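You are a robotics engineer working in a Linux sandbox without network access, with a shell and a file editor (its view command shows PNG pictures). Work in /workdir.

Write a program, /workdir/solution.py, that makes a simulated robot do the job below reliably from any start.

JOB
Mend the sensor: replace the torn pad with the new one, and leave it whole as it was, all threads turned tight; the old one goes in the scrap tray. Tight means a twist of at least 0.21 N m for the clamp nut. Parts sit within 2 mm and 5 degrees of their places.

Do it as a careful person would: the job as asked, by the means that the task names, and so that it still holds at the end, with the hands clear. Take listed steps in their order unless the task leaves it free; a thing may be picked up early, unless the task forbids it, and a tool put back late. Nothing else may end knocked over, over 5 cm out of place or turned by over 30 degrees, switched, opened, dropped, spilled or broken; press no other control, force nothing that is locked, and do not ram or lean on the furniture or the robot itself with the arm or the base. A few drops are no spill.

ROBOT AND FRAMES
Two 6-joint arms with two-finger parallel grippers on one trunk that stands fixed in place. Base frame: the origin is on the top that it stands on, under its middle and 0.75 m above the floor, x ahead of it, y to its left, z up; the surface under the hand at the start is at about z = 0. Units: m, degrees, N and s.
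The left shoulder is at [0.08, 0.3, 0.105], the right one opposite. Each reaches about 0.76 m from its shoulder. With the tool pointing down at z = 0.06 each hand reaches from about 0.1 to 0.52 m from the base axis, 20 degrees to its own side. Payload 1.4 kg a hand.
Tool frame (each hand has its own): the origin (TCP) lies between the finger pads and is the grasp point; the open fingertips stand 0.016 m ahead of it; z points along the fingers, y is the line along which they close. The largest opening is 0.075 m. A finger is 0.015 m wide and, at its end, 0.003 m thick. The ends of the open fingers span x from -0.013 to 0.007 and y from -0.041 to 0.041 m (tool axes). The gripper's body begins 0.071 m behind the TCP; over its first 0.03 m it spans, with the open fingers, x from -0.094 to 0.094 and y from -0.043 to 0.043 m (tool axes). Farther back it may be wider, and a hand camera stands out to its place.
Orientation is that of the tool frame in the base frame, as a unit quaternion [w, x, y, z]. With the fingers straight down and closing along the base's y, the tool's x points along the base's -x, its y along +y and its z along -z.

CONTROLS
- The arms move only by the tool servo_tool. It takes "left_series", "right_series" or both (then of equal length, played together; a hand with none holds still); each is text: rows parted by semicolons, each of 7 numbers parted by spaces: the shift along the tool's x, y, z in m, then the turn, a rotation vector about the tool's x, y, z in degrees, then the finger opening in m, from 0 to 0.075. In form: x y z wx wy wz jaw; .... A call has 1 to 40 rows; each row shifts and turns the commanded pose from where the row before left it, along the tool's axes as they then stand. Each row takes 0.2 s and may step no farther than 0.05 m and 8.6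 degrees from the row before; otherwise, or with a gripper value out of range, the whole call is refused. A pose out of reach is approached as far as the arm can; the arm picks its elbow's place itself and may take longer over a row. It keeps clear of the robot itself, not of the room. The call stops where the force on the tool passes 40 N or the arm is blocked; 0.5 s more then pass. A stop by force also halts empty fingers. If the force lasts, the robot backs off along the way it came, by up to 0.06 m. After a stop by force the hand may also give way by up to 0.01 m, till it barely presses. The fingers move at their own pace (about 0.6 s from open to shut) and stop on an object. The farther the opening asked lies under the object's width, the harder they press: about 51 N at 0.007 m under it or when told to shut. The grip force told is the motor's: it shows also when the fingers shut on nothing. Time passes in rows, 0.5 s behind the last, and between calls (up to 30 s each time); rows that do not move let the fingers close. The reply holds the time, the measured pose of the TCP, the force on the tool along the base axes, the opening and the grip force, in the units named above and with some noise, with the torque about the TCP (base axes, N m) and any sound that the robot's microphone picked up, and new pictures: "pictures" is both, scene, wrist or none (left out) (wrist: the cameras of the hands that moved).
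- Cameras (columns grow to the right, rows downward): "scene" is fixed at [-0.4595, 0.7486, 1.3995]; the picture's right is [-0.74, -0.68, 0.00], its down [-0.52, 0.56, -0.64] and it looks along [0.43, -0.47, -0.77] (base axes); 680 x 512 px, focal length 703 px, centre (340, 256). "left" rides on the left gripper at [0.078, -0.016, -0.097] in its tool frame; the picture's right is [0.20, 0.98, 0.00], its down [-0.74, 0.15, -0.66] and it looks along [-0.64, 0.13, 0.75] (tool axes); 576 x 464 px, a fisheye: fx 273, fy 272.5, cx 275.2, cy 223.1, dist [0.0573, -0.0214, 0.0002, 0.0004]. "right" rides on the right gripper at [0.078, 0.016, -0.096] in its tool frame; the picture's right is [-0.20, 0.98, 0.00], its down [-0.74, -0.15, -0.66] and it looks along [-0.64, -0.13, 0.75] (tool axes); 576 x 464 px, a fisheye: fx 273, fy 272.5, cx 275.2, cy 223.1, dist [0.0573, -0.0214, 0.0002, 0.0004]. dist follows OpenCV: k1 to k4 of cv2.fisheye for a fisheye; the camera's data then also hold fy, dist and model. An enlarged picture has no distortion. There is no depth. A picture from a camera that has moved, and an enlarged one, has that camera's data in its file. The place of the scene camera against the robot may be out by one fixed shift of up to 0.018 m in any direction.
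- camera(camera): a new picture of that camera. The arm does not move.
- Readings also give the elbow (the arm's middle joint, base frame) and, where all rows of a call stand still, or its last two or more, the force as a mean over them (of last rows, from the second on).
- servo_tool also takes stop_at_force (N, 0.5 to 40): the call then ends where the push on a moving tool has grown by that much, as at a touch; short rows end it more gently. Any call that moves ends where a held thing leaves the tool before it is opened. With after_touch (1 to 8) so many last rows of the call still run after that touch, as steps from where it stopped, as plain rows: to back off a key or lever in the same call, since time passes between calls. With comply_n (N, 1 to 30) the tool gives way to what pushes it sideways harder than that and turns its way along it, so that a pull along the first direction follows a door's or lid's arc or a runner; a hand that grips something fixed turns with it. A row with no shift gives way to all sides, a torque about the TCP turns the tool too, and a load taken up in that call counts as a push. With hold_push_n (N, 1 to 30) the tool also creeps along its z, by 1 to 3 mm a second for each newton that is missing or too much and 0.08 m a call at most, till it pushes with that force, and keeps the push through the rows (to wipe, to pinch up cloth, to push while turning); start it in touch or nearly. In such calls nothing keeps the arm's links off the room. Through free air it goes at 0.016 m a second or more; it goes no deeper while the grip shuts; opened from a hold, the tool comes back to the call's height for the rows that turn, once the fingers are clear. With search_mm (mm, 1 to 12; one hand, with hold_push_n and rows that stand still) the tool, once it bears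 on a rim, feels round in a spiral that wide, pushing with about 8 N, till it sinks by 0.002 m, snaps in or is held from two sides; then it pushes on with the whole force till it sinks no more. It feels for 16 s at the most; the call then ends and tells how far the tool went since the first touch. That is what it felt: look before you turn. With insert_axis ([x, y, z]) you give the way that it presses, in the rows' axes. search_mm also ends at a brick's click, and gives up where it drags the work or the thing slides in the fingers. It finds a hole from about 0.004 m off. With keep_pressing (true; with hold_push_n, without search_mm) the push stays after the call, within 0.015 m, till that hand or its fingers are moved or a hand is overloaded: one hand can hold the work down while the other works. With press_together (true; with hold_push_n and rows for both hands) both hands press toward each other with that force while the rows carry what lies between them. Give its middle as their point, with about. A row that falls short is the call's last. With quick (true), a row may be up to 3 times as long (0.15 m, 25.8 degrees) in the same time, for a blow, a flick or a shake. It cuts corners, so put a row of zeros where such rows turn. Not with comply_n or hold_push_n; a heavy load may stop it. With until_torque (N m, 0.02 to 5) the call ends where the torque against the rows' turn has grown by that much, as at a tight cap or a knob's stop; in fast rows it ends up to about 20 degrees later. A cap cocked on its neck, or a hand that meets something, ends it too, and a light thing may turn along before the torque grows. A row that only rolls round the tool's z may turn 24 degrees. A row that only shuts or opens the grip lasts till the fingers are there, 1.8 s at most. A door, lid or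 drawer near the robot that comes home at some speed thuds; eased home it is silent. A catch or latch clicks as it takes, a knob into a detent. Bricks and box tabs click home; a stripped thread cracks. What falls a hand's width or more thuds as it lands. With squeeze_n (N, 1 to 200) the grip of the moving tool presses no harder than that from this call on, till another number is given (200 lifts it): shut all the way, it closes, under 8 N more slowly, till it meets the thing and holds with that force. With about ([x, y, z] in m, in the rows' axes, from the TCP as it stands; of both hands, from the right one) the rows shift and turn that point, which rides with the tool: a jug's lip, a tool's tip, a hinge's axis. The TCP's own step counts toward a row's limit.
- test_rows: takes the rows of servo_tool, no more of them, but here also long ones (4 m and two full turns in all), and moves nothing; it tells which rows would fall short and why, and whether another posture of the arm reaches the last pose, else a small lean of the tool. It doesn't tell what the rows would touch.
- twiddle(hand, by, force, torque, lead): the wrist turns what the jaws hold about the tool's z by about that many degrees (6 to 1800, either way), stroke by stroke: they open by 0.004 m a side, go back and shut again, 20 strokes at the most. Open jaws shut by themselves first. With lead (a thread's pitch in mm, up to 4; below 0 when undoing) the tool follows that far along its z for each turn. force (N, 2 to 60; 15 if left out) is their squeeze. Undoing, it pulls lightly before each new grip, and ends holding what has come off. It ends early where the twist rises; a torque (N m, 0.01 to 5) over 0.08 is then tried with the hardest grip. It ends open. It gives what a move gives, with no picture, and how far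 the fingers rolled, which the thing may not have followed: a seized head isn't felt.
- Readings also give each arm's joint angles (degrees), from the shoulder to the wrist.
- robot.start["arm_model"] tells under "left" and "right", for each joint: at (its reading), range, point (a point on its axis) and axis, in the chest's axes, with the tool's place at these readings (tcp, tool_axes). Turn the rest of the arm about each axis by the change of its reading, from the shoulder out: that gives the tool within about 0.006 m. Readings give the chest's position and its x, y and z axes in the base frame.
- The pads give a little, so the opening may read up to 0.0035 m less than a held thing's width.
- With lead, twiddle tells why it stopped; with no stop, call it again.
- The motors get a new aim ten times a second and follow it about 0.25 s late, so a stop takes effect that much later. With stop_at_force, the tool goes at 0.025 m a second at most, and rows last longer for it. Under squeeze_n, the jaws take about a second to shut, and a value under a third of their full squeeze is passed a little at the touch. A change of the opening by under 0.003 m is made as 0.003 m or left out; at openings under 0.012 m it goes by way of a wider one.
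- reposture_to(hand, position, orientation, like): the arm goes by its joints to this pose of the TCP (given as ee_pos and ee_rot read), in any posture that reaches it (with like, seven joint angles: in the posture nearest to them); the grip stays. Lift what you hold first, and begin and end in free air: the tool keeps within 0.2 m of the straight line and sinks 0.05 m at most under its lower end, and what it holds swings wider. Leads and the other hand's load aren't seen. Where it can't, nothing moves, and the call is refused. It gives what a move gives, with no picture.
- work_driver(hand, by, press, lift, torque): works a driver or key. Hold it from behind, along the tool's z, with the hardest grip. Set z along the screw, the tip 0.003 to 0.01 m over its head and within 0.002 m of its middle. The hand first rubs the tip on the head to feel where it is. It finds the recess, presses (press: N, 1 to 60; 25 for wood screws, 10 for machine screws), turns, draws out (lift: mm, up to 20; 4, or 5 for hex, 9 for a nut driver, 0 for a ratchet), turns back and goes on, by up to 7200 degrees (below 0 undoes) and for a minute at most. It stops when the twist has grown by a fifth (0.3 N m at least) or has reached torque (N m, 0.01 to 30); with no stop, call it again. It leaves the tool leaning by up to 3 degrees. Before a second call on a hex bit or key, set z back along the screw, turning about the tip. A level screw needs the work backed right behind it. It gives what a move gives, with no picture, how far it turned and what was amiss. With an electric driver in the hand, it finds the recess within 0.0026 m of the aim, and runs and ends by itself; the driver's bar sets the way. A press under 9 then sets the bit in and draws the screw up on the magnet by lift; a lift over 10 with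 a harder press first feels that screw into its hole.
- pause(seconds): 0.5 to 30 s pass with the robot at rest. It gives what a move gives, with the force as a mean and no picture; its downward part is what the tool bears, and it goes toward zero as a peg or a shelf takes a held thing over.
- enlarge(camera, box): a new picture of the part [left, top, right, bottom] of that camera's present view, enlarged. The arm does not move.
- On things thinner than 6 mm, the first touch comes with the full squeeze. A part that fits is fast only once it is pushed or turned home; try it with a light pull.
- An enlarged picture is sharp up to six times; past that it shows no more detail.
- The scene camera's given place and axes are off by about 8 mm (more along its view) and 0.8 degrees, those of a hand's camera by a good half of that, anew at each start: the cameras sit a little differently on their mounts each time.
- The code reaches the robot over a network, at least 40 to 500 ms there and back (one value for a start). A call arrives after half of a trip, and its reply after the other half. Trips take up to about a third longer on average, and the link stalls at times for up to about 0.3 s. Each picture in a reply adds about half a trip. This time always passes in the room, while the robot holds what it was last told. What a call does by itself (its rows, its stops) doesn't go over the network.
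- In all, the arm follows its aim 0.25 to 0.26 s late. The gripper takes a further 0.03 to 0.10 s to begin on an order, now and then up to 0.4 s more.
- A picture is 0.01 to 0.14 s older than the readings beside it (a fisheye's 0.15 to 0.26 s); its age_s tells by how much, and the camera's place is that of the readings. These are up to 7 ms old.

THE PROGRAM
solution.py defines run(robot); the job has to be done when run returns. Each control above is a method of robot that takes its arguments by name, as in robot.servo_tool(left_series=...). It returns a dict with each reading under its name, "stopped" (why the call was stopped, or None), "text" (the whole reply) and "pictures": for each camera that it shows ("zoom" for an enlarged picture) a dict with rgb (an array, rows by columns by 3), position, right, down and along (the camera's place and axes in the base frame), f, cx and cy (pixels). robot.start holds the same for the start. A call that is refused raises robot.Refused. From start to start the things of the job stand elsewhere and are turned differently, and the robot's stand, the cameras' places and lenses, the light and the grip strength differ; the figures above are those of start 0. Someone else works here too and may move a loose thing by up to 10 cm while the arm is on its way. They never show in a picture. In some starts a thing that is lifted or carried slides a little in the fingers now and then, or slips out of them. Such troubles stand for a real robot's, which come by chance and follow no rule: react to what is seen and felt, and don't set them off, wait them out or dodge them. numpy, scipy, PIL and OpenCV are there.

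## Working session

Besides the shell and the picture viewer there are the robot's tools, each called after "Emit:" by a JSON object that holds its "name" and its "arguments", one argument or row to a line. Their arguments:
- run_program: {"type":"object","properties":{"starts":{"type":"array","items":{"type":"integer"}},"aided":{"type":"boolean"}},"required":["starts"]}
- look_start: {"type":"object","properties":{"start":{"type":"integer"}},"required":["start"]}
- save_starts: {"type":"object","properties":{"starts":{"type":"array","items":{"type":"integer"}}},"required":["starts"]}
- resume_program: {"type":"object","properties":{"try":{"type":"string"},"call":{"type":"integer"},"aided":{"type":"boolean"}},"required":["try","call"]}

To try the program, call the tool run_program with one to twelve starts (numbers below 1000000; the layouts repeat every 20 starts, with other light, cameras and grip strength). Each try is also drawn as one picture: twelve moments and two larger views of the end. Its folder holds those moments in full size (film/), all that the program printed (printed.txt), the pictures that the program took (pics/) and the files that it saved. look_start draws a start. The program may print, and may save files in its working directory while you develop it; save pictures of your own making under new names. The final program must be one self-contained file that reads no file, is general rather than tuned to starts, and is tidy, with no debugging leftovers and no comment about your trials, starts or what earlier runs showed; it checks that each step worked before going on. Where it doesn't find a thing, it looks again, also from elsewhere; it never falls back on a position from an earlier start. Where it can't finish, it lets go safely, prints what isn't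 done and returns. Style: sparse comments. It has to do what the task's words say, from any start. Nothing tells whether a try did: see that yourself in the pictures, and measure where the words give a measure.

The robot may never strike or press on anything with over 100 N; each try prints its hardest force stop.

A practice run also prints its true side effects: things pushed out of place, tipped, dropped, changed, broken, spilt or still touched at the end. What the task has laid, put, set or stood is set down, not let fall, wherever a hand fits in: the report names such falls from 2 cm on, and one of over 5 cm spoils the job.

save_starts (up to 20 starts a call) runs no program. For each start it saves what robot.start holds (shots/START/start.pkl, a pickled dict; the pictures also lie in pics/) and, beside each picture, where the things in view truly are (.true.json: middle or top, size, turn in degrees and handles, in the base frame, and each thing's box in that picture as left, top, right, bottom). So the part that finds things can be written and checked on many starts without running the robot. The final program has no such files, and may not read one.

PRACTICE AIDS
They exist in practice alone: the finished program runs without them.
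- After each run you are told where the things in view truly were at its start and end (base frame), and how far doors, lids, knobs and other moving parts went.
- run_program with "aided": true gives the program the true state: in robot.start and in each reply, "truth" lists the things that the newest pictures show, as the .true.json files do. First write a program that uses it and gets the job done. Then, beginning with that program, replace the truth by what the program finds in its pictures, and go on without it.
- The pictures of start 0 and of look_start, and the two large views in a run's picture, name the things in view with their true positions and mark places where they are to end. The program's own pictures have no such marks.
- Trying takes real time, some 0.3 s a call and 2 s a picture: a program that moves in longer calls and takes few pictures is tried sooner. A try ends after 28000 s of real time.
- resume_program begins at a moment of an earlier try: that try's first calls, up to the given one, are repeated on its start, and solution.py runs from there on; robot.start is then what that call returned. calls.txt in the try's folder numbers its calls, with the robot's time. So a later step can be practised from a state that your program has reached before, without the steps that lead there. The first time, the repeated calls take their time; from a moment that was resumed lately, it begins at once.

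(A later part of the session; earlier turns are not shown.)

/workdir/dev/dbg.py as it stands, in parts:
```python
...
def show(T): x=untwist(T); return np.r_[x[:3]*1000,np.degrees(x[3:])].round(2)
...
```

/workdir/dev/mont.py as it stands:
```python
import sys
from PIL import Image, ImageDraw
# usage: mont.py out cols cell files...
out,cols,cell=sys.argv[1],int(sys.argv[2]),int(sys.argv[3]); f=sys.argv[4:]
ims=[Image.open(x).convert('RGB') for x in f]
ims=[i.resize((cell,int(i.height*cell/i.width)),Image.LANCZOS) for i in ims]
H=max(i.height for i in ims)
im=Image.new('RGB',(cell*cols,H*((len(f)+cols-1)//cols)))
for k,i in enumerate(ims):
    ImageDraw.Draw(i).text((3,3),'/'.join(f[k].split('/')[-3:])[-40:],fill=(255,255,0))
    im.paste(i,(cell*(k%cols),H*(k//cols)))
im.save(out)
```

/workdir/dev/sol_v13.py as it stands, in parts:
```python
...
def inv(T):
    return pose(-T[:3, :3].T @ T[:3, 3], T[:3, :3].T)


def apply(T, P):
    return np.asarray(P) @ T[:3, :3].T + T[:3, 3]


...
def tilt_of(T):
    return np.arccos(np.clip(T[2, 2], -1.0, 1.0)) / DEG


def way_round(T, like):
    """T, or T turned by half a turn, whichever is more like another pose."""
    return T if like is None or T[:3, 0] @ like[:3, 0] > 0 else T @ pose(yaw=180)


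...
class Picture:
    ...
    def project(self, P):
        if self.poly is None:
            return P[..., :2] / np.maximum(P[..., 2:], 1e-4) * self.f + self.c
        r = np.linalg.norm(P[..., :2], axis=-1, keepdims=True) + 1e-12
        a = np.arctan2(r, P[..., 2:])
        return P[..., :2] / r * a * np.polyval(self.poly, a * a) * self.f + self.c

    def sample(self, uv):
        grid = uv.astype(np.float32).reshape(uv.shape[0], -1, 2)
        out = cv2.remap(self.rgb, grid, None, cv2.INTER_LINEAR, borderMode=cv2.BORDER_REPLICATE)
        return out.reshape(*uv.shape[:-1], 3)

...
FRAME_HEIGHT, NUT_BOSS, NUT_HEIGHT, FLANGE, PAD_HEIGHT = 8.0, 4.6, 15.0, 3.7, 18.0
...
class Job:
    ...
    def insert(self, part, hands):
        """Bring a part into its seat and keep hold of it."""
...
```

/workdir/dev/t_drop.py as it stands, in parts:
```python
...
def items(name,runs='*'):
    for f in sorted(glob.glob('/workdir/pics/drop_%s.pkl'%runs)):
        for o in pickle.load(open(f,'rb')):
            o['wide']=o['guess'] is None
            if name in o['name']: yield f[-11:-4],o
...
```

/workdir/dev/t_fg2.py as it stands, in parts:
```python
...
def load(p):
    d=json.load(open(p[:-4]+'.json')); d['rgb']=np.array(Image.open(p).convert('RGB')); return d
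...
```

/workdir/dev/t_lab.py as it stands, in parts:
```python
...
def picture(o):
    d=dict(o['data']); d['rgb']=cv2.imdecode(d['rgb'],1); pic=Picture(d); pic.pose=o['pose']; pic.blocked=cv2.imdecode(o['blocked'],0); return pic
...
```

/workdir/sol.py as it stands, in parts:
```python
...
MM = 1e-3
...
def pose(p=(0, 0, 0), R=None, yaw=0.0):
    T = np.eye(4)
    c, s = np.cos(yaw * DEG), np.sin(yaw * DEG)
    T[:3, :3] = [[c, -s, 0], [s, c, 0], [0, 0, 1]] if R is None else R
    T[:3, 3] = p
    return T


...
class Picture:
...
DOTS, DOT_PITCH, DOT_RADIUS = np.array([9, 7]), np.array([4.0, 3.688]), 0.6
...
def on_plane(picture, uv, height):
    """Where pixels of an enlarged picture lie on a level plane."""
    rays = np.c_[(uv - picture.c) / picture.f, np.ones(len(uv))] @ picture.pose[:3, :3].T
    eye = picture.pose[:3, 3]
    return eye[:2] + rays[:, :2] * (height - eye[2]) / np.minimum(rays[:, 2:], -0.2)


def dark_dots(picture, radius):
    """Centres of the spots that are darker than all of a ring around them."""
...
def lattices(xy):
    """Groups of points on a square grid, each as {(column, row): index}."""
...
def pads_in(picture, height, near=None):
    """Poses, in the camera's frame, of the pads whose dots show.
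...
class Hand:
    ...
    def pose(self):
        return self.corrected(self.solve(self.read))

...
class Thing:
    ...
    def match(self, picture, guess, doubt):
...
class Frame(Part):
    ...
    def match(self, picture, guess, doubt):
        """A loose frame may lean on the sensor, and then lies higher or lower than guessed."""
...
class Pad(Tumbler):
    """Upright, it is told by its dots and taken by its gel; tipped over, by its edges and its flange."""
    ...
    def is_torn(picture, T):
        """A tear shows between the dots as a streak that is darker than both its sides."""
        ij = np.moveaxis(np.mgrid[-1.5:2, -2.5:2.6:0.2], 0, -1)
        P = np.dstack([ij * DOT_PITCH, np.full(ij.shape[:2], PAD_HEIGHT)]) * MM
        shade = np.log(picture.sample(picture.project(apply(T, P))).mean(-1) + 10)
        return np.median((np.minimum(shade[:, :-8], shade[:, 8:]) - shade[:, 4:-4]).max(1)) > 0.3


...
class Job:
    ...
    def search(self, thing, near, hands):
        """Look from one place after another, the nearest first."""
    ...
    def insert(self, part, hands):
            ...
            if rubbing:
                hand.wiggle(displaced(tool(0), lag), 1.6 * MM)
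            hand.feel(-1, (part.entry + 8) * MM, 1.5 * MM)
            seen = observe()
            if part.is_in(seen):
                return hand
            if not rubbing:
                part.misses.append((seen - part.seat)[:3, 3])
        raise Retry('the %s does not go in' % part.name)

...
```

```bash
cd /workdir && cat dev/t_bias.py | head -50; ls runs/043_start204/s04[12]*.jpg runs/043_start204/s069* runs/043_start204/s079*; python dev/mont.py pics/m.png 3 420 runs/043_start204/s0426.jpg runs/043_start204/s0428.jpg runs/043_start204/s0429.jpg runs/043_start204/s0455.jpg runs/043_start204/s0694.jpg runs/043_start204/s0695.jpg
```

```text
"""Nut against its stud as seen after each feel down, in the camera's horizontal axes (away, across, z)."""
import re,glob,sys,numpy as np
def vec(s): return np.array([float(x.lstrip('yt')) for x in s.split()])
res=[]
for d in sorted(sum([glob.glob('/workdir/runs/'+a) for a in sys.argv[1:]],[])):
    L=open(d+'/out.txt').read().split('\n'); out=[]
    for i,l in enumerate(L):
        if 'feel -1 0.011' in l and 'clamp nut' in L[i+1] and 'sensor' in L[i+2]:
            tool=vec(re.search(r'at \[(.*?)\]',l).group(1))
            a=re.findall(r'\[(.*?)\]',L[i+1]); b=re.findall(r'\[(.*?)\]',L[i+2])
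            if len(a)<2 or len(b)<2: continue
            nut=vec(a[1]); inn=vec(b[0]); S=vec(b[1]); side=1 if 'nut+' in L[i+1] else -1
            c,s=np.cos(np.radians(S[3])),np.sin(np.radians(S[3])); R=np.array([[c,-s],[s,c]])
            loc=np.array([46*side+np.radians(inn[4])*62, -np.radians(inn[3])*62])
            stud=S[:2]+R@loc; z=nut[2]-S[2]+np.radians(inn[4])*46*side
            u=np.array([np.cos(np.radians(tool[3])),np.sin(np.radians(tool[3]))]); e=nut[:2]-stud
            ok='stroke' in L[i+3] or 'start_thread' in L[i+3]
            out.append('%s%s(%.1f %.1f %.1f)'%(L[i+1].split()[3],'IN' if ok else '',e@u,u[0]*e[1]-u[1]*e[0],z)); res.append((ok,e@u,u[0]*e[1]-u[1]*e[0],z))
    print(d.split('/')[-1],' '.join(out))
r=np.array(res)
for k in (1,0): print(k,(r[:,0]==k).sum(),r[r[:,0]==k,1:].mean(0).round(2),r[r[:,0]==k,1:].std(0).round(2))
runs/043_start204/s0411.jpg
runs/043_start204/s0413.jpg
runs/043_start204/s0414.jpg
runs/043_start204/s0415.jpg
runs/043_start204/s0417.jpg
runs/043_start204/s0418.jpg
runs/043_start204/s0419.jpg
runs/043_start204/s0420.jpg
runs/043_start204/s0423.jpg
runs/043_start204/s0424.jpg
runs/043_start204/s0425.jpg
runs/043_start204/s0426.jpg
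runs/043_start204/s0427.jpg
runs/043_start204/s0428.jpg
runs/043_start204/s0429.jpg
runs/043_start204/s0694.jpg
runs/043_start204/s0695.jpg
runs/043_start204/s0699.jpg
runs/043_start204/s0790.jpg
runs/043_start204/s0791.jpg
runs/043_start204/s0798.jpg
runs/043_start204/s0799.jpg
```

View /workdir/pics/m.png

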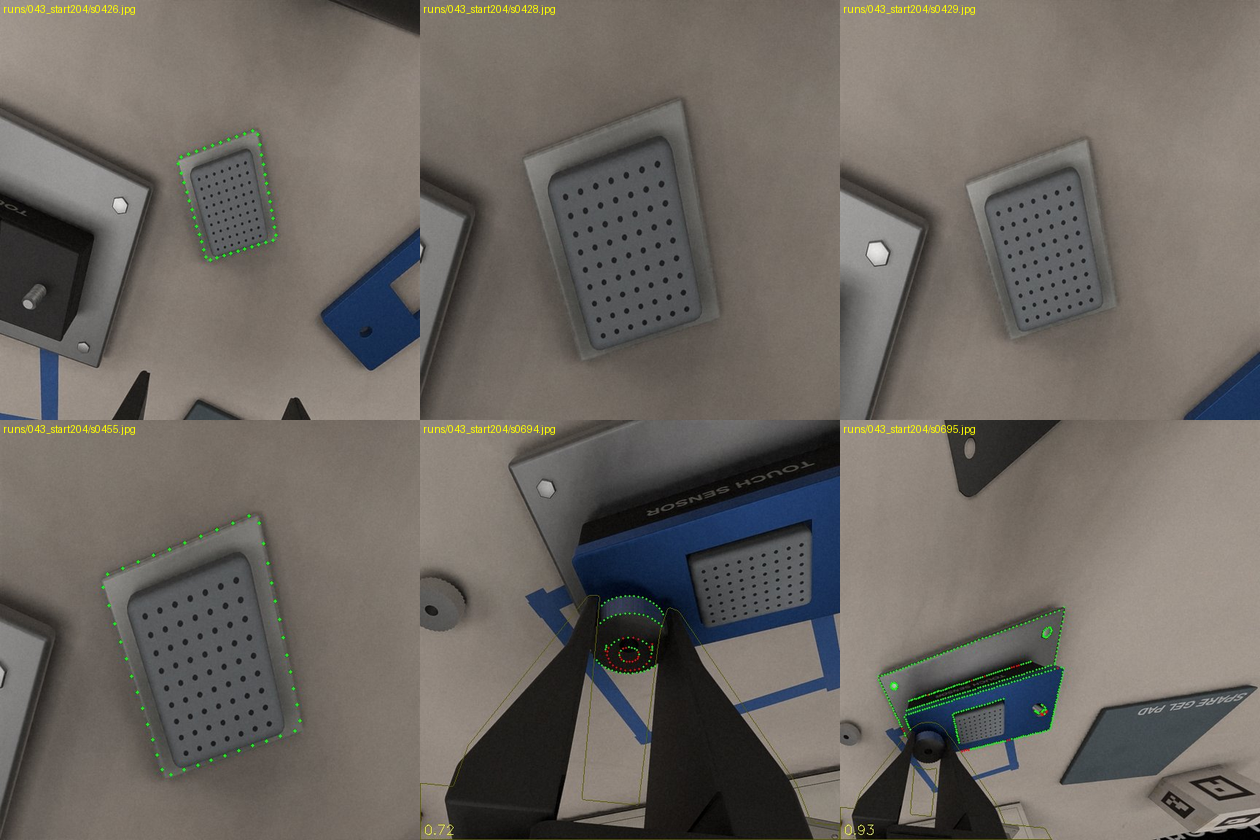

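```bash
cd /workdir && cat src/35_search.py | sed -n 75,170p; cat dev/dbg.py; cat dev/t_replay.py
```

```text
        stencil = np.zeros((61, 61), np.complex64)
        for corner in np.ndindex(2, 2):
            share = abs(cells % 1 + corner - 1).prod(1)
            np.add.at(stencil, tuple((cells.astype(int) + corner).T), -along ** 2 * share * rows[:, 10])
        mass = abs(stencil).sum() * np.linalg.norm(stencil) * 8
        return np.dstack([stencil.real, stencil.imag]) / np.sqrt(mass)

    def bare(self):
        """Cells that show nothing but the table."""
        coloured = np.maximum(abs(self.tint(2, 0)), abs(self.tint(0, 1))) > 0.05
        busy = (coloured | (self.edges() > 1) | (self.rgb.mean(-1) < 65)).astype(np.float32)
        return self.seen & (cv2.blur(busy, (3, 3)) < 0.3)


def on_plane(picture, uv, height):
    """Where pixels of an enlarged picture lie on a level plane."""
    rays = np.c_[(uv - picture.c) / picture.f, np.ones(len(uv))] @ picture.pose[:3, :3].T
    eye = picture.pose[:3, 3]
    return eye[:2] + rays[:, :2] * (height - eye[2]) / np.minimum(rays[:, 2:], -0.2)


def dark_dots(picture, radius):
    """Centres of the spots that are darker than all of a ring around them."""
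    shade = cv2.GaussianBlur(np.log(picture.rgb.mean(-1) + 15), (0, 0), max(radius * 0.5, 0.7))
    ring = np.zeros((41, 41), np.uint8)
    cv2.circle(ring, (20, 20), int(np.clip(2.2 * radius + 0.5, 3, 20)), 1)
    pit = cv2.filter2D(shade, -1, ring / ring.sum()) - shade
    found = (pit == cv2.dilate(pit, np.ones((2 * int(1.5 * radius) + 3,) * 2))) & (picture.blocked == 0)
    found &= cv2.erode(shade, ring) - shade > np.maximum(0.45 * pit, 0.05)
    v, u = np.array(np.nonzero(found[1:-1, 1:-1])) + 1
    du, dv = ((a - b) / (2 * (a + b - 2 * pit[v, u]) - 1e-9)
              for a, b in ((pit[v, u - 1], pit[v, u + 1]), (pit[v - 1, u], pit[v + 1, u])))
    return np.c_[u + du, v + dv]


def lattices(xy):
    """Groups of points on a square grid, each as {(column, row): index}."""
    tree, taken = cKDTree(xy), set()
    for seed in range(len(xy)):
        steps = xy[tree.query(xy[seed], 5)[1][1:]] - xy[seed]
        across = steps[np.argmax(np.linalg.det([[steps[0], s] for s in unit(steps)]))]
        basis = np.array([steps[0], across])
        if seed in taken or not 0.5 < np.linalg.det(basis) / np.prod(DOT_PITCH * MM) < 1.8:
            continue
        if abs(np.prod(unit(basis), 0).sum()) > 0.45:
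            continue
        grid, queue = {(0, 0): seed}, [((0, 0), basis)]
        for at, basis in queue:
            for axis, way in ((0, 1), (0, -1), (1, 1), (1, -1)):
                cell = (at[0] + way * (axis == 0), at[1] + way * (axis == 1))
                miss, i = tree.query(xy[grid[at]] + way * basis[axis])
                if cell not in grid and miss < 0.8 * MM and i not in grid.values():
                    grid[cell], local = i, basis.copy()
                    local[axis] = (basis[axis] + way * (xy[i] - xy[grid[at]])) / 2
                    queue.append((cell, local))
        if len(grid) >= 24:
            taken.update(grid.values())
            counts = [Counter(cell[axis] for cell in grid) for axis in (0, 1)]
            yield {cell: i for cell, i in grid.items() if min(counts[0][cell[0]], counts[1][cell[1]]) > 2}


def fit_dots(picture, ij, uv):
    """The pose of a pad from the pixels of its dots. A grip may have squeezed it along either side."""
    P = np.c_[(ij - (DOTS - 1) / 2) * DOT_PITCH, np.zeros(len(ij))] * MM
    _, turns, shifts, _ = cv2.solvePnPGeneric(P, (uv - picture.c) / picture.f, np.eye(3), None, flags=cv2.SOLVEPNP_IPPE)
    T = max((twist(np.r_[t.ravel(), r.ravel()]) for r, t in zip(turns, shifts)), key=lambda T: (picture.pose @ T)[2, 2])

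    def misfit(x):
        scale = np.minimum([1 - x[6], 1 + x[6], 1], 1)
        return np.r_[(picture.project(apply(T @ twist(x[:6]), P * scale)) - uv).ravel(), 10 * x[6]]
    x = least_squares(misfit, np.zeros(7), loss='cauchy', f_scale=0.5, x_scale=[MM] * 3 + [DEG] * 3 + [0.01]).x
    return T @ twist(x[:6]) @ pose((0, 0, -PAD_HEIGHT * MM))


def pads_in(picture, height, near=None):
    """Poses, in the camera's frame, of the pads whose dots show.

    A grid that is partly hidden counts only if near, an expected pose, tells which part it is.
    """
    depth = (height - picture.pose[2, 3]) / min(picture.pose[2, 2], -0.5)
    uv = dark_dots(picture, DOT_RADIUS * MM * picture.f[0] / depth)
    found = []
    for grid in lattices(on_plane(picture, uv, height)) if len(uv) >= 24 else ():
        cells, options = np.array(list(grid)), []
        for ij in (cells, cells[:, ::-1] * [1, -1]):
            spare = DOTS - 1 - np.ptp(ij, axis=0)
            if spare.min() >= 0 and (near is not None or not spare.any()):
                T = fit_dots(picture, ij - ij.min(0), uv[list(grid.values())])
                options += [T @ pose((*-DOT_PITCH * MM * hidden, 0)) for hidden in np.ndindex(*spare + 1)]
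        if options:
            found.append(min(options, key=lambda T: 0 if near is None else np.linalg.norm((T - near)[:3, 3])))
    return found


import numpy as np, cv2
from sol import *
np.set_printoptions(precision=2,suppress=True,linewidth=170)
def show(T): x=untwist(T); return np.r_[x[:3]*1000,np.degrees(x[3:])].round(2)
def sx(x): return np.r_[x[:3]*1000,np.degrees(x[3:])].round(2)
def truth(r,name): return [t for t in r['truth'] if t['name']==name]
def draw(*ms,k=1,blocked=True):
    pic=ms[0].picture
    im=pic.rgb.astype(np.uint8).copy()
    if blocked: cv2.drawContours(im,cv2.findContours(pic.blocked.copy(),cv2.RETR_LIST,cv2.CHAIN_APPROX_NONE)[0],-1,(90,90,0),1)
    im=cv2.resize(im,None,fx=k,fy=k,interpolation=cv2.INTER_CUBIC)
    for m in ms:
        for g,u in zip(m.good,pic.project(apply(m.T,m.rows[:,:3]))):
            cv2.circle(im,tuple(((u+.5)*k-.5).round().astype(int).tolist()),1,(0,255,0) if g else (255,0,0),-1)
    cv2.putText(im,' '.join('%.2f'%m.quality for m in ms),(5,im.shape[0]-8),0,.6,(255,255,0),1)
    return im
def sheet(ims,path='/workdir/dev/z.png',cols=3,cell=None):
    if cell: ims=[cv2.resize(i,(cell,int(i.shape[0]*cell/i.shape[1])),interpolation=cv2.INTER_AREA) for i in ims]
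    h=max(i.shape[0] for i in ims); w=max(i.shape[1] for i in ims); S=np.zeros((h*((len(ims)+cols-1)//cols),w*min(cols,len(ims)),3),np.uint8)
    for k,i in enumerate(ims): S[k//cols*h:k//cols*h+i.shape[0],k%cols*w:k%cols*w+i.shape[1]]=i
    cv2.imwrite(path,S[...,::-1])
class Fake:
    def __init__(s,start): s.start=start
def brief(r): return ' | '.join(l for l in r['text'].split('\n') if not l.startswith(('chest','left_e','right_e','left_j','right_j','left joints','right joints')))
import sys,os; sys.path[:0]=['/workdir/dev','/workdir']
import harness, full
os.makedirs('/tmp/replay',exist_ok=True); os.chdir('/tmp/replay')
L=harness.load('/workdir/runs/'+sys.argv[1])
try: full.run(harness.Proxy(None,L))
except harness.Ended: print('ENDED')
```

```bash
cd /workdir && cat > /tmp/p.py <<'E'
import sys,pickle; sys.path[:0]=['dev','.']
from dbg import *
import sol
D={}
with open('runs/043_start204/log.pkl','rb') as f:
    for k in range(460):
        n,kw,r=pickle.load(f)
        if k in (419,420,426,428,429,437,438,446,447,455):
            p=r['pictures']['zoom']; p['rgb']=cv2.imdecode(p['rgb'],1); D[k]=p
pickle.dump(D,open('/tmp/pads.pkl','wb'))
for k,p in D.items():
    pic=Picture(p); pic.pose=pic.given
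    h=0.0177+0.0
    depth=(h-pic.pose[2,3])/min(pic.pose[2,2],-0.5)
    uv=dark_dots(pic,DOT_RADIUS*MM*pic.f[0]/depth)
    xy=on_plane(pic,uv,h)
    G=list(lattices(xy))
    print(k,pic.rgb.shape,'f',pic.f,'r %.1f'%(DOT_RADIUS*MM*pic.f[0]/depth),len(uv),[(len(g),np.ptp(np.array(list(g)),axis=0)) for g in G],len(pads_in(pic,h)),[Pad.is_torn(pic,T) for T in pads_in(pic,h)], 'down',pic.pose[:3,2].round(2))
print(DOTS,DOT_PITCH,DOT_RADIUS)
E
python /tmp/p.py
```

```text
419 (576, 576, 3) f [955.9 955.9] r 2.2 54 [(52, array([6, 7]))] 0 [] down [ 0.61  0.13 -0.78]
420 (576, 576, 3) f [723.3 723.3] r 1.7 55 [(51, array([6, 7]))] 0 [] down [ 0.61  0.13 -0.78]
426 (576, 576, 3) f [548.9 548.9] r 1.2 67 [(60, array([6, 8]))] 1 [np.False_] down [ 0.6   0.15 -0.79]
428 (576, 576, 3) f [1088.3 1088.3] r 2.3 48 [(40, array([6, 5]))] 0 [] down [ 0.6   0.15 -0.79]
429 (576, 576, 3) f [837.5 837.5] r 1.8 50 [(49, array([6, 7]))] 0 [] down [ 0.6   0.15 -0.79]
437 (576, 576, 3) f [1093. 1093.] r 2.3 49 [(49, array([6, 7]))] 0 [] down [ 0.59  0.14 -0.79]
438 (576, 576, 3) f [841.4 841.4] r 1.8 50 [(49, array([6, 7]))] 0 [] down [ 0.59  0.14 -0.79]
446 (576, 576, 3) f [1097.8 1097.8] r 2.3 51 [(48, array([6, 7]))] 0 [] down [ 0.6   0.13 -0.79]
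447 (576, 576, 3) f [844.7 844.7] r 1.8 50 [(48, array([6, 7]))] 0 [] down [ 0.6   0.13 -0.79]
455 (576, 576, 3) f [1095.9 1095.9] r 2.3 53 [(53, array([6, 8]))] 1 [np.False_] down [ 0.6   0.13 -0.79]
[9 7] [4.   3.69] 0.6
```

```bash
cd /workdir && cat > dev/t_dots.py <<'E'
import sys,pickle,re,glob,collections; sys.path[:0]=['dev','.']
from dbg import *
def radius(pic,h,mode):
    if mode==0: depth=(h-pic.pose[2,3])/min(pic.pose[2,2],-0.5)
    else: depth=(h-pic.pose[2,3])/min(pic.pose[2,:3]@np.r_[(pic.size/2-pic.c)/pic.f,1],-0.5)
    return DOT_RADIUS*MM*pic.f[0]/depth*(1,1,0.9)[mode]
def count(pic,h,mode):
    uv=dark_dots(pic,radius(pic,h,mode))
    G=list(lattices(on_plane(pic,uv,h))) if len(uv)>=24 else []
    g=max(G,key=len,default={})
    return len(g), bool(g) and sorted(np.ptp(np.array(list(g)),axis=0))==[6,8]
out=[]
for d in sys.argv[2:]:
    want={}
    for l in open(d+'/out.txt'):
        m=re.match(r'\s*(\d+)\s+\S+\s+see . (new|torn) pad (\d+)(.*)',l)
        if m:
            v=re.findall(r'\[(.*?)\]',m.group(4)); z=float(v[1].split()[2])*MM if len(v)>1 else 0.0
            want[int(m.group(1))]=(int(m.group(3)),z+0.0177,len(v)>1,m.group(2))
    with open(d+'/log.pkl','rb') as f:
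        k=0
        while True:
            try: n,kw,r=pickle.load(f)
            except Exception: break
            if k in want and 'zoom' in r['pictures']:
                p=r['pictures']['zoom']; p['rgb']=cv2.imdecode(p['rgb'],1); pic=Picture(p); pic.pose=pic.given; h=want[k][1]
                out.append((d,k,want[k],[radius(pic,h,m) for m in range(2)],[count(pic,h,m) for m in range(3)]))
            k+=1
pickle.dump(out,open(sys.argv[1],'wb'))
E
ls -d runs/0[34]*/log.pkl | wc -l; A=$(ls runs/0[34]*/log.pkl | xargs -n1 dirname); time (python dev/t_dots.py /tmp/dA.pkl $(echo "$A" | awk 'NR%2==0') & python dev/t_dots.py /tmp/dB.pkl $(echo "$A" | awk 'NR%2==1'); wait)
cat > /tmp/s.py <<'E'
import pickle,numpy as np,collections
o=pickle.load(open('/tmp/dA.pkl','rb'))+pickle.load(open('/tmp/dB.pkl','rb'))
print(len(o))
for doubt in sorted({x[2][0] for x in o}):
    s=[x for x in o if x[2][0]==doubt]
    print(doubt,len(s),'found',sum(x[2][2] for x in s),[ (sum(x[4][m][1] for x in s),sum(x[4][m][0]>=24 for x in s),round(np.mean([x[4][m][0] for x in s]),1)) for m in range(3)],'ratio',np.percentile([x[3][1]/x[3][0] for x in s],[5,50,95]).round(2))
for x in o:
    if x[4][0][1]!=x[4][1][1]: print(x[0][5:],x[1],x[2][0],x[2][3],np.round(x[3],1),x[4])
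E
python /tmp/s.py
```

```text
39
1156
4 153 found 152 [(144, 148, np.float64(59.5)), (142, 144, np.float64(58.4)), (143, 147, np.float64(59.3))] ratio [1.04 1.11 1.17]
8 288 found 270 [(250, 256, np.float64(52.0)), (247, 257, np.float64(51.5)), (251, 257, np.float64(52.0))] ratio [1.05 1.21 1.51]
12 18 found 5 [(1, 1, np.float64(3.3)), (1, 1, np.float64(3.5)), (1, 1, np.float64(3.5))] ratio [1.16 1.23 1.36]
20 18 found 1 [(1, 8, np.float64(21.1)), (5, 9, np.float64(27.9)), (5, 9, np.float64(28.3))] ratio [1.18 1.35 1.54]
50 679 found 80 [(109, 176, np.float64(13.9)), (124, 199, np.float64(16.0)), (119, 192, np.float64(15.3))] ratio [1.09 1.39 2.09]
030_start133 26 50 new [1.5 1.9] [(0, False), (63, True), (63, True)]
031_start137 29 50 new [1.1 1.7] [(48, False), (63, True), (52, True)]
031_start137 34 50 new [1.4 1.8] [(0, False), (63, True), (63, True)]
032_start145 29 50 new [1.2 1.7] [(0, False), (63, True), (0, False)]
032_start145 34 50 new [1.5 1.9] [(0, False), (55, True), (55, True)]
032_start147 286 4 torn [3.5 4.2] [(50, True), (44, False), (50, True)]
032_start151 35 50 new [1.3 1.6] [(0, False), (62, True), (0, False)]
032_start151 287 8 torn [3. 4.] [(55, True), (45, False), (52, True)]
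032_start151 300 4 torn [3.7 4.6] [(48, True), (40, False), (44, False)]
034_start135 585 50 torn [1.  1.6] [(0, False), (51, True), (0, False)]
041_start204 292 8 torn [2.5 3.9] [(56, True), (45, False), (53, True)]
041_start204 295 8 torn [2.9 4. ] [(55, True), (45, False), (45, False)]
041_start204 405 8 new [2.  3.2] [(0, False), (63, True), (63, True)]
041_start204 406 20 new [1.7 2.6] [(0, False), (63, True), (63, True)]
041_start204 409 50 new [1.5 1.9] [(0, False), (63, True), (63, True)]
032_start144 287 8 torn [2.8 3.9] [(55, True), (44, False), (45, False)]
032_start150 26 50 new [1.4 1.8] [(35, False), (61, True), (61, True)]
034_start124 350 8 torn [2.4 3.9] [(56, True), (45, False), (53, True)]
034_start124 353 8 torn [2.8 4. ] [(54, True), (45, False), (45, False)]
041_start201 311 8 new [2.4 3.8] [(47, True), (32, False), (32, False)]
043_start204 291 8 torn [2.4 3.9] [(55, True), (45, False), (53, True)]
043_start204 295 20 torn [2.2 3.1] [(54, True), (43, False), (46, False)]
043_start204 406 50 new [1.1 1.7] [(43, False), (63, True), (46, False)]
043_start204 419 8 new [2.2 3.4] [(52, False), (63, True), (63, True)]
043_start204 420 20 new [1.7 2.6] [(51, False), (63, True), (63, True)]
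043_start204 423 50 new [1.5 1.8] [(0, False), (63, True), (63, True)]
043_start204 428 8 new [2.3 3.4] [(40, False), (63, True), (63, True)]
043_start204 429 20 new [1.8 2.7] [(49, False), (63, True), (63, True)]
043_start204 432 50 new [1.5 1.9] [(0, False), (63, True), (63, True)]
043_start204 437 8 new [2.3 3.4] [(49, False), (63, True), (63, True)]
043_start204 438 20 new [1.8 2.7] [(49, False), (63, True), (63, True)]
043_start204 441 50 new [1.5 1.9] [(22, False), (63, True), (63, True)]
043_start204 446 8 new [2.3 3.4] [(48, False), (63, True), (63, True)]
043_start204 447 20 new [1.8 2.7] [(48, False), (63, True), (63, True)]
043_start204 450 50 new [1.5 1.8] [(0, False), (63, True), (63, True)]
043_start209 340 50 new [1.2 1.6] [(38, False), (59, True), (41, False)]
real	1m13.267s
user	2m3.869s
sys	0m2.174s
```

```bash
cd /workdir && sed -i 's/\*(1,1,0.9)\[mode\]/*(1,1,0.9,0.7,1.15,0.8,0.6,1.3)[mode]/; s/count(pic,h,m) for m in range(3)/count(pic,h,m) for m in range(8)/' dev/t_dots.py && A=$(ls runs/0[34]*/log.pkl | xargs -n1 dirname); time (python dev/t_dots.py /tmp/dA.pkl $(echo "$A" | awk 'NR%2==0') & python dev/t_dots.py /tmp/dB.pkl $(echo "$A" | awk 'NR%2==1'); wait)
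cat > /tmp/s.py <<'E'
import pickle,numpy as np,collections
o=pickle.load(open('/tmp/dA.pkl','rb'))+pickle.load(open('/tmp/dB.pkl','rb'))
S=('old',1,0.9,0.7,1.15,0.8,0.6,1.3)
for ms in [(0,),(1,),(2,),(1,3),(2,3),(2,3,4),(1,5,6),(1,3,7),(4,5),(0,1,2,3,4,5,6,7)]:
    print([S[m] for m in ms],[sum(any(x[4][m][1] for m in ms) for x in o if x[2][0]==d) for d in (4,8,20,50)],'lost vs old',sum(x[4][0][1] and not any(x[4][m][1] for m in ms) for x in o))
E
python /tmp/s.py
```

```text
['old'] [144, 250, 1, 109] lost vs old 0
[1] [142, 247, 5, 124] lost vs old 11
[0.9] [143, 251, 5, 119] lost vs old 6
[1, 0.7] [146, 254, 6, 124] lost vs old 1
[0.9, 0.7] [146, 254, 6, 119] lost vs old 1
[0.9, 0.7, 1.15] [146, 254, 6, 126] lost vs old 1
[1, 0.8, 0.6] [148, 255, 6, 124] lost vs old 0
[1, 0.7, 1.3] [146, 254, 6, 129] lost vs old 1
[1.15, 0.8] [145, 254, 6, 126] lost vs old 1
['old', 1, 0.9, 0.7, 1.15, 0.8, 0.6, 1.3] [148, 255, 6, 129] lost vs old 0
real	2m49.256s
user	4m52.350s
sys	0m1.601s
```

```bash
cd /workdir && cat > /tmp/e.py <<'E'
import sys
sys.path.insert(0,'/workdir/dev'); from ed import F
with F('35_search.py') as f:
    f.rep('''    """Poses, in the camera's frame, of the pads whose dots show.
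''','''    """Poses, in the camera's frame, of the pads whose dots show; the fullest grids first.
''')
    f.rep('''    depth = (height - picture.pose[2, 3]) / min(picture.pose[2, 2], -0.5)
    uv = dark_dots(picture, DOT_RADIUS * MM * picture.f[0] / depth)
    found = []
    for grid in lattices(on_plane(picture, uv, height)) if len(uv) >= 24 else ():
        cells, options = np.array(list(grid)), []
''','''    ray = np.r_[(picture.size / 2 - picture.c) / picture.f, 1]
    depth = (height - picture.pose[2, 3]) / min(picture.pose[2, :3] @ ray, -0.5)
    spots = [dark_dots(picture, size * DOT_RADIUS * MM * picture.f[0] / depth) for size in (0.8, 1.0, 1.2, 0.6)]
    grids = [(grid, uv) for uv in spots if len(uv) >= 24 for grid in lattices(on_plane(picture, uv, height))]
    for grid, uv in sorted(grids, key=lambda item: -len(item[0])):
        cells, options = np.array(list(grid)), []
''')
    f.rep('''            found.append(min(options, key=lambda T: 0 if near is None else np.linalg.norm((T - near)[:3, 3])))
    return found
''','''            yield min(options, key=lambda T: 0 if near is None else np.linalg.norm((T - near)[:3, 3]))
''')
E
python /tmp/e.py; dev/build.sh; cat > dev/t_dots2.py <<'E'
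import sys,pickle,re,glob,collections; sys.path[:0]=['dev','.']
from dbg import *
import sol_v13
def stat(picture,T):
    ij = np.moveaxis(np.mgrid[-1.5:2, -2.5:2.6:0.2], 0, -1)
    P = np.dstack([ij * DOT_PITCH, np.full(ij.shape[:2], PAD_HEIGHT)]) * MM
    shade = np.log(picture.sample(picture.project(apply(T, P))).mean(-1) + 10)
    return np.median((np.minimum(shade[:, :-8], shade[:, 8:]) - shade[:, 4:-4]).max(1))
out=[]
for d in sys.argv[2:]:
    want={}
    for l in open(d+'/out.txt'):
        m=re.match(r'\s*(\d+)\s+\S+\s+see . (new|torn) pad (\d+)(.*)',l)
        if m:
            v=re.findall(r'\[(.*?)\]',m.group(4)); z=float(v[1].split()[2])*MM if len(v)>1 else 0.0
            want[int(m.group(1))]=(int(m.group(3)),z+0.0177,len(v)>1,m.group(2))
    with open(d+'/log.pkl','rb') as f:
        k=0
        while True:
            try: n,kw,r=pickle.load(f)
            except Exception: break
            if k in want and 'zoom' in r['pictures']:
                p=r['pictures']['zoom']; p['rgb']=cv2.imdecode(p['rgb'],1); pic=Picture(p); pic.pose=pic.given; h=want[k][1]
                tr=[t for t in r.get('truth',[]) if t['name'] in ('pad','torn pad')]
                old=sol_v13.pads_in(pic,h)
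                for T in pads_in(pic,h):
                    P=(pic.pose@T)[:3,3]
                    t=min(tr,key=lambda t:np.linalg.norm(P[:2]-t['centre'][:2]),default=None)
                    dd=min([show(inv(way_round(o,T))@T) for o in old],key=lambda x:np.linalg.norm(x[:3]),default=None)
                    out.append((d,k,want[k][0],t and t['name'],t and np.linalg.norm(P[:2]-t['centre'][:2]),stat(pic,T),pic.f[0]/T[2,3]*MM,tilt_of(pic.pose@T),dd))
            k+=1
pickle.dump(out,open(sys.argv[1],'wb'))
E
A=$(ls runs/0[34]*/log.pkl | xargs -n1 dirname); time (python dev/t_dots2.py /tmp/dA.pkl $(echo "$A" | awk 'NR%2==0') & python dev/t_dots2.py /tmp/dB.pkl $(echo "$A" | awk 'NR%2==1'); wait)
cat > /tmp/s.py <<'E'
import pickle,numpy as np,collections
np.set_printoptions(precision=2,suppress=True,linewidth=170)
o=pickle.load(open('/tmp/dA.pkl','rb'))+pickle.load(open('/tmp/dB.pkl','rb'))
for nm in ('pad','torn pad',None):
    s=[x for x in o if x[3]==nm and (nm is None or x[4]<.04)]
    print(nm,len(s),s and np.percentile([x[5] for x in s],[0,1,5,50,95,99,100]))
    for x in sorted(s,key=lambda x:x[5]*(1 if nm=='torn pad' else -1))[:6]: print('  ',x[0][5:],x[1],x[2],'stat %.2f px/mm %.1f tilt %.0f'%x[5:8],x[8] is not None)
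print('far',[(x[0],x[1],x[3],round(x[4],3),round(x[5],2)) for x in o if x[3] and x[4]>=.04][:20])
seen=set(); D=[]
for x in o:
    if x[:2] not in seen and x[8] is not None and x[2]<10: D.append(x[8]); seen.add(x[:2])
print(np.percentile(abs(np.array(D)),[50,95,99,100],axis=0))
E
python /tmp/s.py
```

```text
pad 1369 [-0.03 -0.02  0.    0.02  0.04  0.05  0.15]
   041_start201 311 8 stat 0.15 px/mm 4.6 tilt 3 True
   032_start150 349 4 stat 0.09 px/mm 6.3 tilt 4 True
   032_start150 349 4 stat 0.08 px/mm 6.3 tilt 4 True
   032_start150 349 4 stat 0.08 px/mm 6.3 tilt 3 True
   036_start129 458 4 stat 0.08 px/mm 6.3 tilt 3 True
   036_start129 458 4 stat 0.08 px/mm 6.3 tilt 3 True
torn pad 577 [0.6  0.89 0.94 1.09 1.23 1.35 1.47]
   032_start150 296 4 stat 0.60 px/mm 6.4 tilt 2 True
   032_start150 296 4 stat 0.60 px/mm 6.3 tilt 3 True
   032_start150 296 4 stat 0.64 px/mm 6.3 tilt 3 True
   032_start150 296 4 stat 0.65 px/mm 6.3 tilt 3 True
   034_start132 514 4 stat 0.88 px/mm 6.3 tilt 1 False
   034_start132 514 4 stat 0.88 px/mm 6.3 tilt 1 False
None 0 []
far [('runs/034_start126', 621, 'torn pad', np.float64(0.329), np.float32(0.05)), ('runs/034_start126', 621, 'torn pad', np.float64(0.329), np.float32(0.05)), ('runs/034_start126', 621, 'torn pad', np.float64(0.329), np.float32(0.05)), ('runs/034_start126', 621, 'torn pad', np.float64(0.329), np.float32(0.05)), ('runs/034_start126', 622, 'torn pad', np.float64(0.328), np.float32(0.03)), ('runs/034_start126', 622, 'torn pad', np.float64(0.328), np.float32(0.03)), ('runs/034_start126', 622, 'torn pad', np.float64(0.328), np.float32(0.03)), ('runs/034_start126', 622, 'torn pad', np.float64(0.332), np.float32(0.04)), ('runs/034_start126', 624, 'torn pad', np.float64(0.33), np.float32(0.03)), ('runs/034_start126', 624, 'torn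 pad', np.float64(0.33), np.float32(0.03)), ('runs/034_start126', 624, 'torn pad', np.float64(0.33), np.float32(0.03)), ('runs/034_start126', 624, 'torn pad', np.float64(0.33), np.float32(0.03)), ('runs/034_start135', 419, 'torn pad', np.float64(0.273), np.float32(0.01)), ('runs/034_start135', 419, 'torn pad', np.float64(0.273), np.float32(0.01)), ('runs/034_start135', 419, 'torn pad', np.float64(0.273), np.float32(0.01)), ('runs/034_start135', 419, 'torn pad', np.float64(0.273), np.float32(0.01)), ('runs/034_start135', 427, 'torn pad', np.float64(0.16), np.float32(0.02)), ('runs/034_start135', 427, 'torn pad', np.float64(0.16), np.float32(0.02)), ('runs/034_start135', 427, 'torn pad', np.float64(0.16), np.float32(0.02)), ('runs/034_start135', 427, 'torn pad', np.float64(0.16), np.float32(0.02))]
[[0.01 0.   0.01 0.01 0.01 0.  ]
 [0.14 0.04 0.14 0.06 0.11 0.02]
 [0.24 0.11 0.26 0.15 0.19 0.06]
 [0.7  0.55 0.82 0.67 0.55 0.08]]
real	1m51.989s
user	3m6.292s
sys	0m1.739s
```

```bash
cd /workdir && cat > /tmp/s.py <<'E'
import re,glob,numpy as np
np.set_printoptions(precision=2,suppress=True,linewidth=170)
R=[]
for d in sorted(glob.glob('runs/0[234]*/out.txt')):
    L=open(d).read().split('\n')
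    for i,l in enumerate(L):
        if re.search(r'inspect \w+ clamp nut',l) and 'see' in L[i-1] and any('stroke' in x for x in L[i-5:i]):
            v=re.findall(r'\[(.*?)\]',L[i-1])
            if v: R.append((d,np.array([float(x) for x in v[0].split()]),l.split()[-1]))
X=np.array([r[1] for r in R]); print(len(X)); print(np.percentile(np.hypot(X[:,0],X[:,1]),[50,90,99,100]),np.percentile(X[:,2],[0,1,50,99,100]),np.percentile(np.hypot(X[:,3],X[:,4]),[50,90,99,100]))
for r in sorted(R,key=lambda r:-np.hypot(*r[1][:2]))[:6]: print(r)
E
python /tmp/s.py; python dev/t_bias.py '03[0-9]*' '04*' | tail -32 | cut -c1-220
```

```text
67
[0.36 0.7  0.96 1.08] [-0.5  -0.43  0.2   1.14  1.4 ] [0.28 0.65 1.03 1.13]
('runs/025_start52/out.txt', array([ 0.9,  0.6,  1.4,  0.4, -0.9,  0. ]), 'True')
('runs/023_start51/out.txt', array([ 0.9, -0. ,  1. ,  0.1,  0.2,  0. ]), 'True')
('runs/023_start42/out.txt', array([0.8, 0.3, 0.5, 0.1, 0.4, 0. ]), 'True')
('runs/032_start146/out.txt', array([-0.2,  0.8,  0.8, -0.5,  0.2, -0. ]), 'True')
('runs/023_start52/out.txt', array([ 0.6, -0.4,  1. ,  0.4, -0.2,  0. ]), 'True')
('runs/023_start41/out.txt', array([ 0.7, -0.1,  0.9,  0.1, -0.1, -0. ]), 'True')
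030_start124 
030_start126 
030_start128 
030_start133 
031_start124 
031_start128 
031_start135 
031_start137 
032_start144 lIN(2.1 -0.8 59.4) lIN(1.0 -0.8 60.9)
032_start145 lIN(1.6 -0.9 60.5) lIN(-0.7 0.1 61.4)
032_start146 rIN(-0.0 0.2 62.0) rIN(1.1 0.4 60.3)
032_start147 lIN(0.6 -0.3 60.9) lIN(0.5 0.0 61.5)
032_start148 rIN(0.6 -0.1 61.8) rIN(-0.4 0.2 61.9)
032_start149 lIN(-0.5 0.3 62.2) l(1.1 1.0 64.3) lIN(-0.7 -0.3 61.1)
032_start150 rIN(1.0 -0.2 61.4) lIN(0.3 -0.9 62.0)
032_start151 lIN(0.8 -0.0 60.6) lIN(-0.2 -0.1 61.7)Traceback (most recent call last):
  File "/workdir/dev/t_bias.py", line 6, in <module>
    L=open(d+'/out.txt').read().split('\n'); out=[]
      ~~~~^^^^^^^^^^^^^^
FileNotFoundError: [Errno 2] No such file or directory: '/workdir/runs/033_start164/out.txt'
```

```bash
cd /workdir && for d in runs/03[3789]_* runs/040_*; do n=$(grep -c "does not go in" $d/printed.txt); [ "$n" != 0 ] && echo $d $n $(grep "does not go in" $d/printed.txt | sed 's/Looking again: the //; s/ does not go in//' | tr '\n' ','); done; grep -n "STUD_TOP\|THREAD_TOP" src/30_models.py; sed -n 1,60p src/30_models.py
```

```text
runs/033_start164 1 clamp frame,
runs/033_start170 2 clamp nut,clamp nut,
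runs/033_start172 1 clamp nut,
runs/037_start180 1 clamp frame,
runs/037_start183 1 clamp nut,
runs/037_start185 1 clamp nut,
runs/040_start197 1 clamp frame,
runs/040_start203 1 clamp nut,
runs/040_start209 1 clamp frame,
4:POCKET_FLOOR, BODY_TOP, FRAME_TOP, THREAD_TOP, STUD_TOP = 43.0, 47.5, 55.5, 61.5, 64.5
43:    shank = disc(6, z, STUD_TOP - 1.5, (x, 0))
44:    return Model([Flank(shank, ANY, step=1), Rim(disc(4, z, STUD_TOP, (x, 0)), 'top', ANY, step=0.7)], [shank])
# ---------------------------------------------------------------- shapes (mm)

STUD_X, THREAD_TURNS, THREAD_PITCH = 46.0, 6.0, 1.0
POCKET_FLOOR, BODY_TOP, FRAME_TOP, THREAD_TOP, STUD_TOP = 43.0, 47.5, 55.5, 61.5, 64.5
FRAME_HEIGHT, NUT_BOSS, NUT_HEIGHT, FLANGE, PAD_HEIGHT = 8.0, 4.6, 15.0, 3.7, 18.0
TRAY_FLOOR, TRAY_WALL, FRAME_BAR = 4.0, 3.0, 11.3
DOTS, DOT_PITCH, DOT_RADIUS = np.array([9, 7]), np.array([4.0, 3.688]), 0.6
TIP = 16.0

PLATE = Prism(159.7, 109.7, 2, 0, 14)
BODY = Prism(119.9, 47.9, 1.5, 16.6, 46.7)


@lru_cache
def frame_model(z=0.0, weight=1.0, holes=True):
    slab = Prism(119.9, 53.9, 3, z, z + FRAME_HEIGHT - 0.5)
    edges = [Rim(slab, 'far', BLUE, weight), Rim(slab, 'foot', BLUE, weight)]
    edges.append(Rim(Prism(119.4, 53.4, 3, z, z + FRAME_HEIGHT - 0.2), 'near', BLUE, weight / 2))
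    edges.append(Rim(Prism(41.6, 31.4, 0, z, z + FRAME_HEIGHT), 'near', NOT_BLUE, weight))
    if holes:
        edges += [Rim(disc(7.4, z, z + FRAME_HEIGHT, (x, 0)), 'top', ANY, step=1) for x in (-STUD_X, STUD_X)]
    return Model(edges, [slab])


@lru_cache
def nut_model(z=0.0, x=0.0):
    knob, boss = disc(27.35, z + NUT_BOSS, z + NUT_HEIGHT, (x, 0)), disc(14.9, z - 0.3, z + NUT_BOSS, (x, 0))
    edges = [Rim(disc(6.7, z - 0.3, z + NUT_HEIGHT, (x, 0)), 'face', ANY, step=1), Rim(boss, 'foot', ANY, 0.5, 1.5)]
    edges += [Rim(knob, part, ANY, 0.5, 1.5) for part in ('top', 'foot', 'face')]
    edges += [Flank(knob, ANY, 0.5), Flank(disc(16, z, z + NUT_BOSS, (x, 0)), ANY, 0.5, 1)]
    return Model(edges, [knob, boss])


@lru_cache
def pad_model():
    flange, gel = Prism(50, 40, 0, 0, FLANGE), Prism(39.5, 29.5, 3, FLANGE, PAD_HEIGHT - 0.5)
    edges = [Rim(flange, part, ANY, 0.7) for part in ('top', 'foot')] + [Rim(gel, 'top', ANY, 0.7)]
    return Box(edges, [flange, gel])


@lru_cache
def stud_model(z, x):
    shank = disc(6, z, STUD_TOP - 1.5, (x, 0))
    return Model([Flank(shank, ANY, step=1), Rim(disc(4, z, STUD_TOP, (x, 0)), 'top', ANY, step=0.7)], [shank])


@lru_cache
def base_model(bare):
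    edges = [Rim(PLATE, 'far', DARK, step=3), Rim(Prism(157, 107.3, 2, 0, 15.2), 'near', LIGHT, 0.5, 3)]
    edges += [Rim(disc(6.3, 15, 16.4, (x, y)), 'top', ANY, step=1) for x in (-68, 68) for y in (-42, 42)]
    edges.append(Rim(BODY, 'foot', DARK, 0.5))
    if bare:
        edges.append(Rim(BODY, 'far', DARK))
    return Model(edges, [BODY])


# A finger's outline as the hand camera sees it: x, distance from its gripping face, z.
FINGER_FRONT = [(7, 2.6, 14.8), (7, 3.3, 13), (7, 3.9, 10.2), (7, 4.5, 7.2), (7, 5.3, 2.2), (7, 6.35, -3),
                (7, 7.25, -8), (7, 8.2, -12.8), (7, 9.95, -17.2), (7, 13.1, -25.2), (7, 16.2, -32.5)]
FINGER_BACK = [(5.9, 0.2, 15.6), (4.3, 0.2, 16), (-3.1, 0.2, 16), (-6.3, 0.2, 14), (-8.6, 0.2, 11.1),
```

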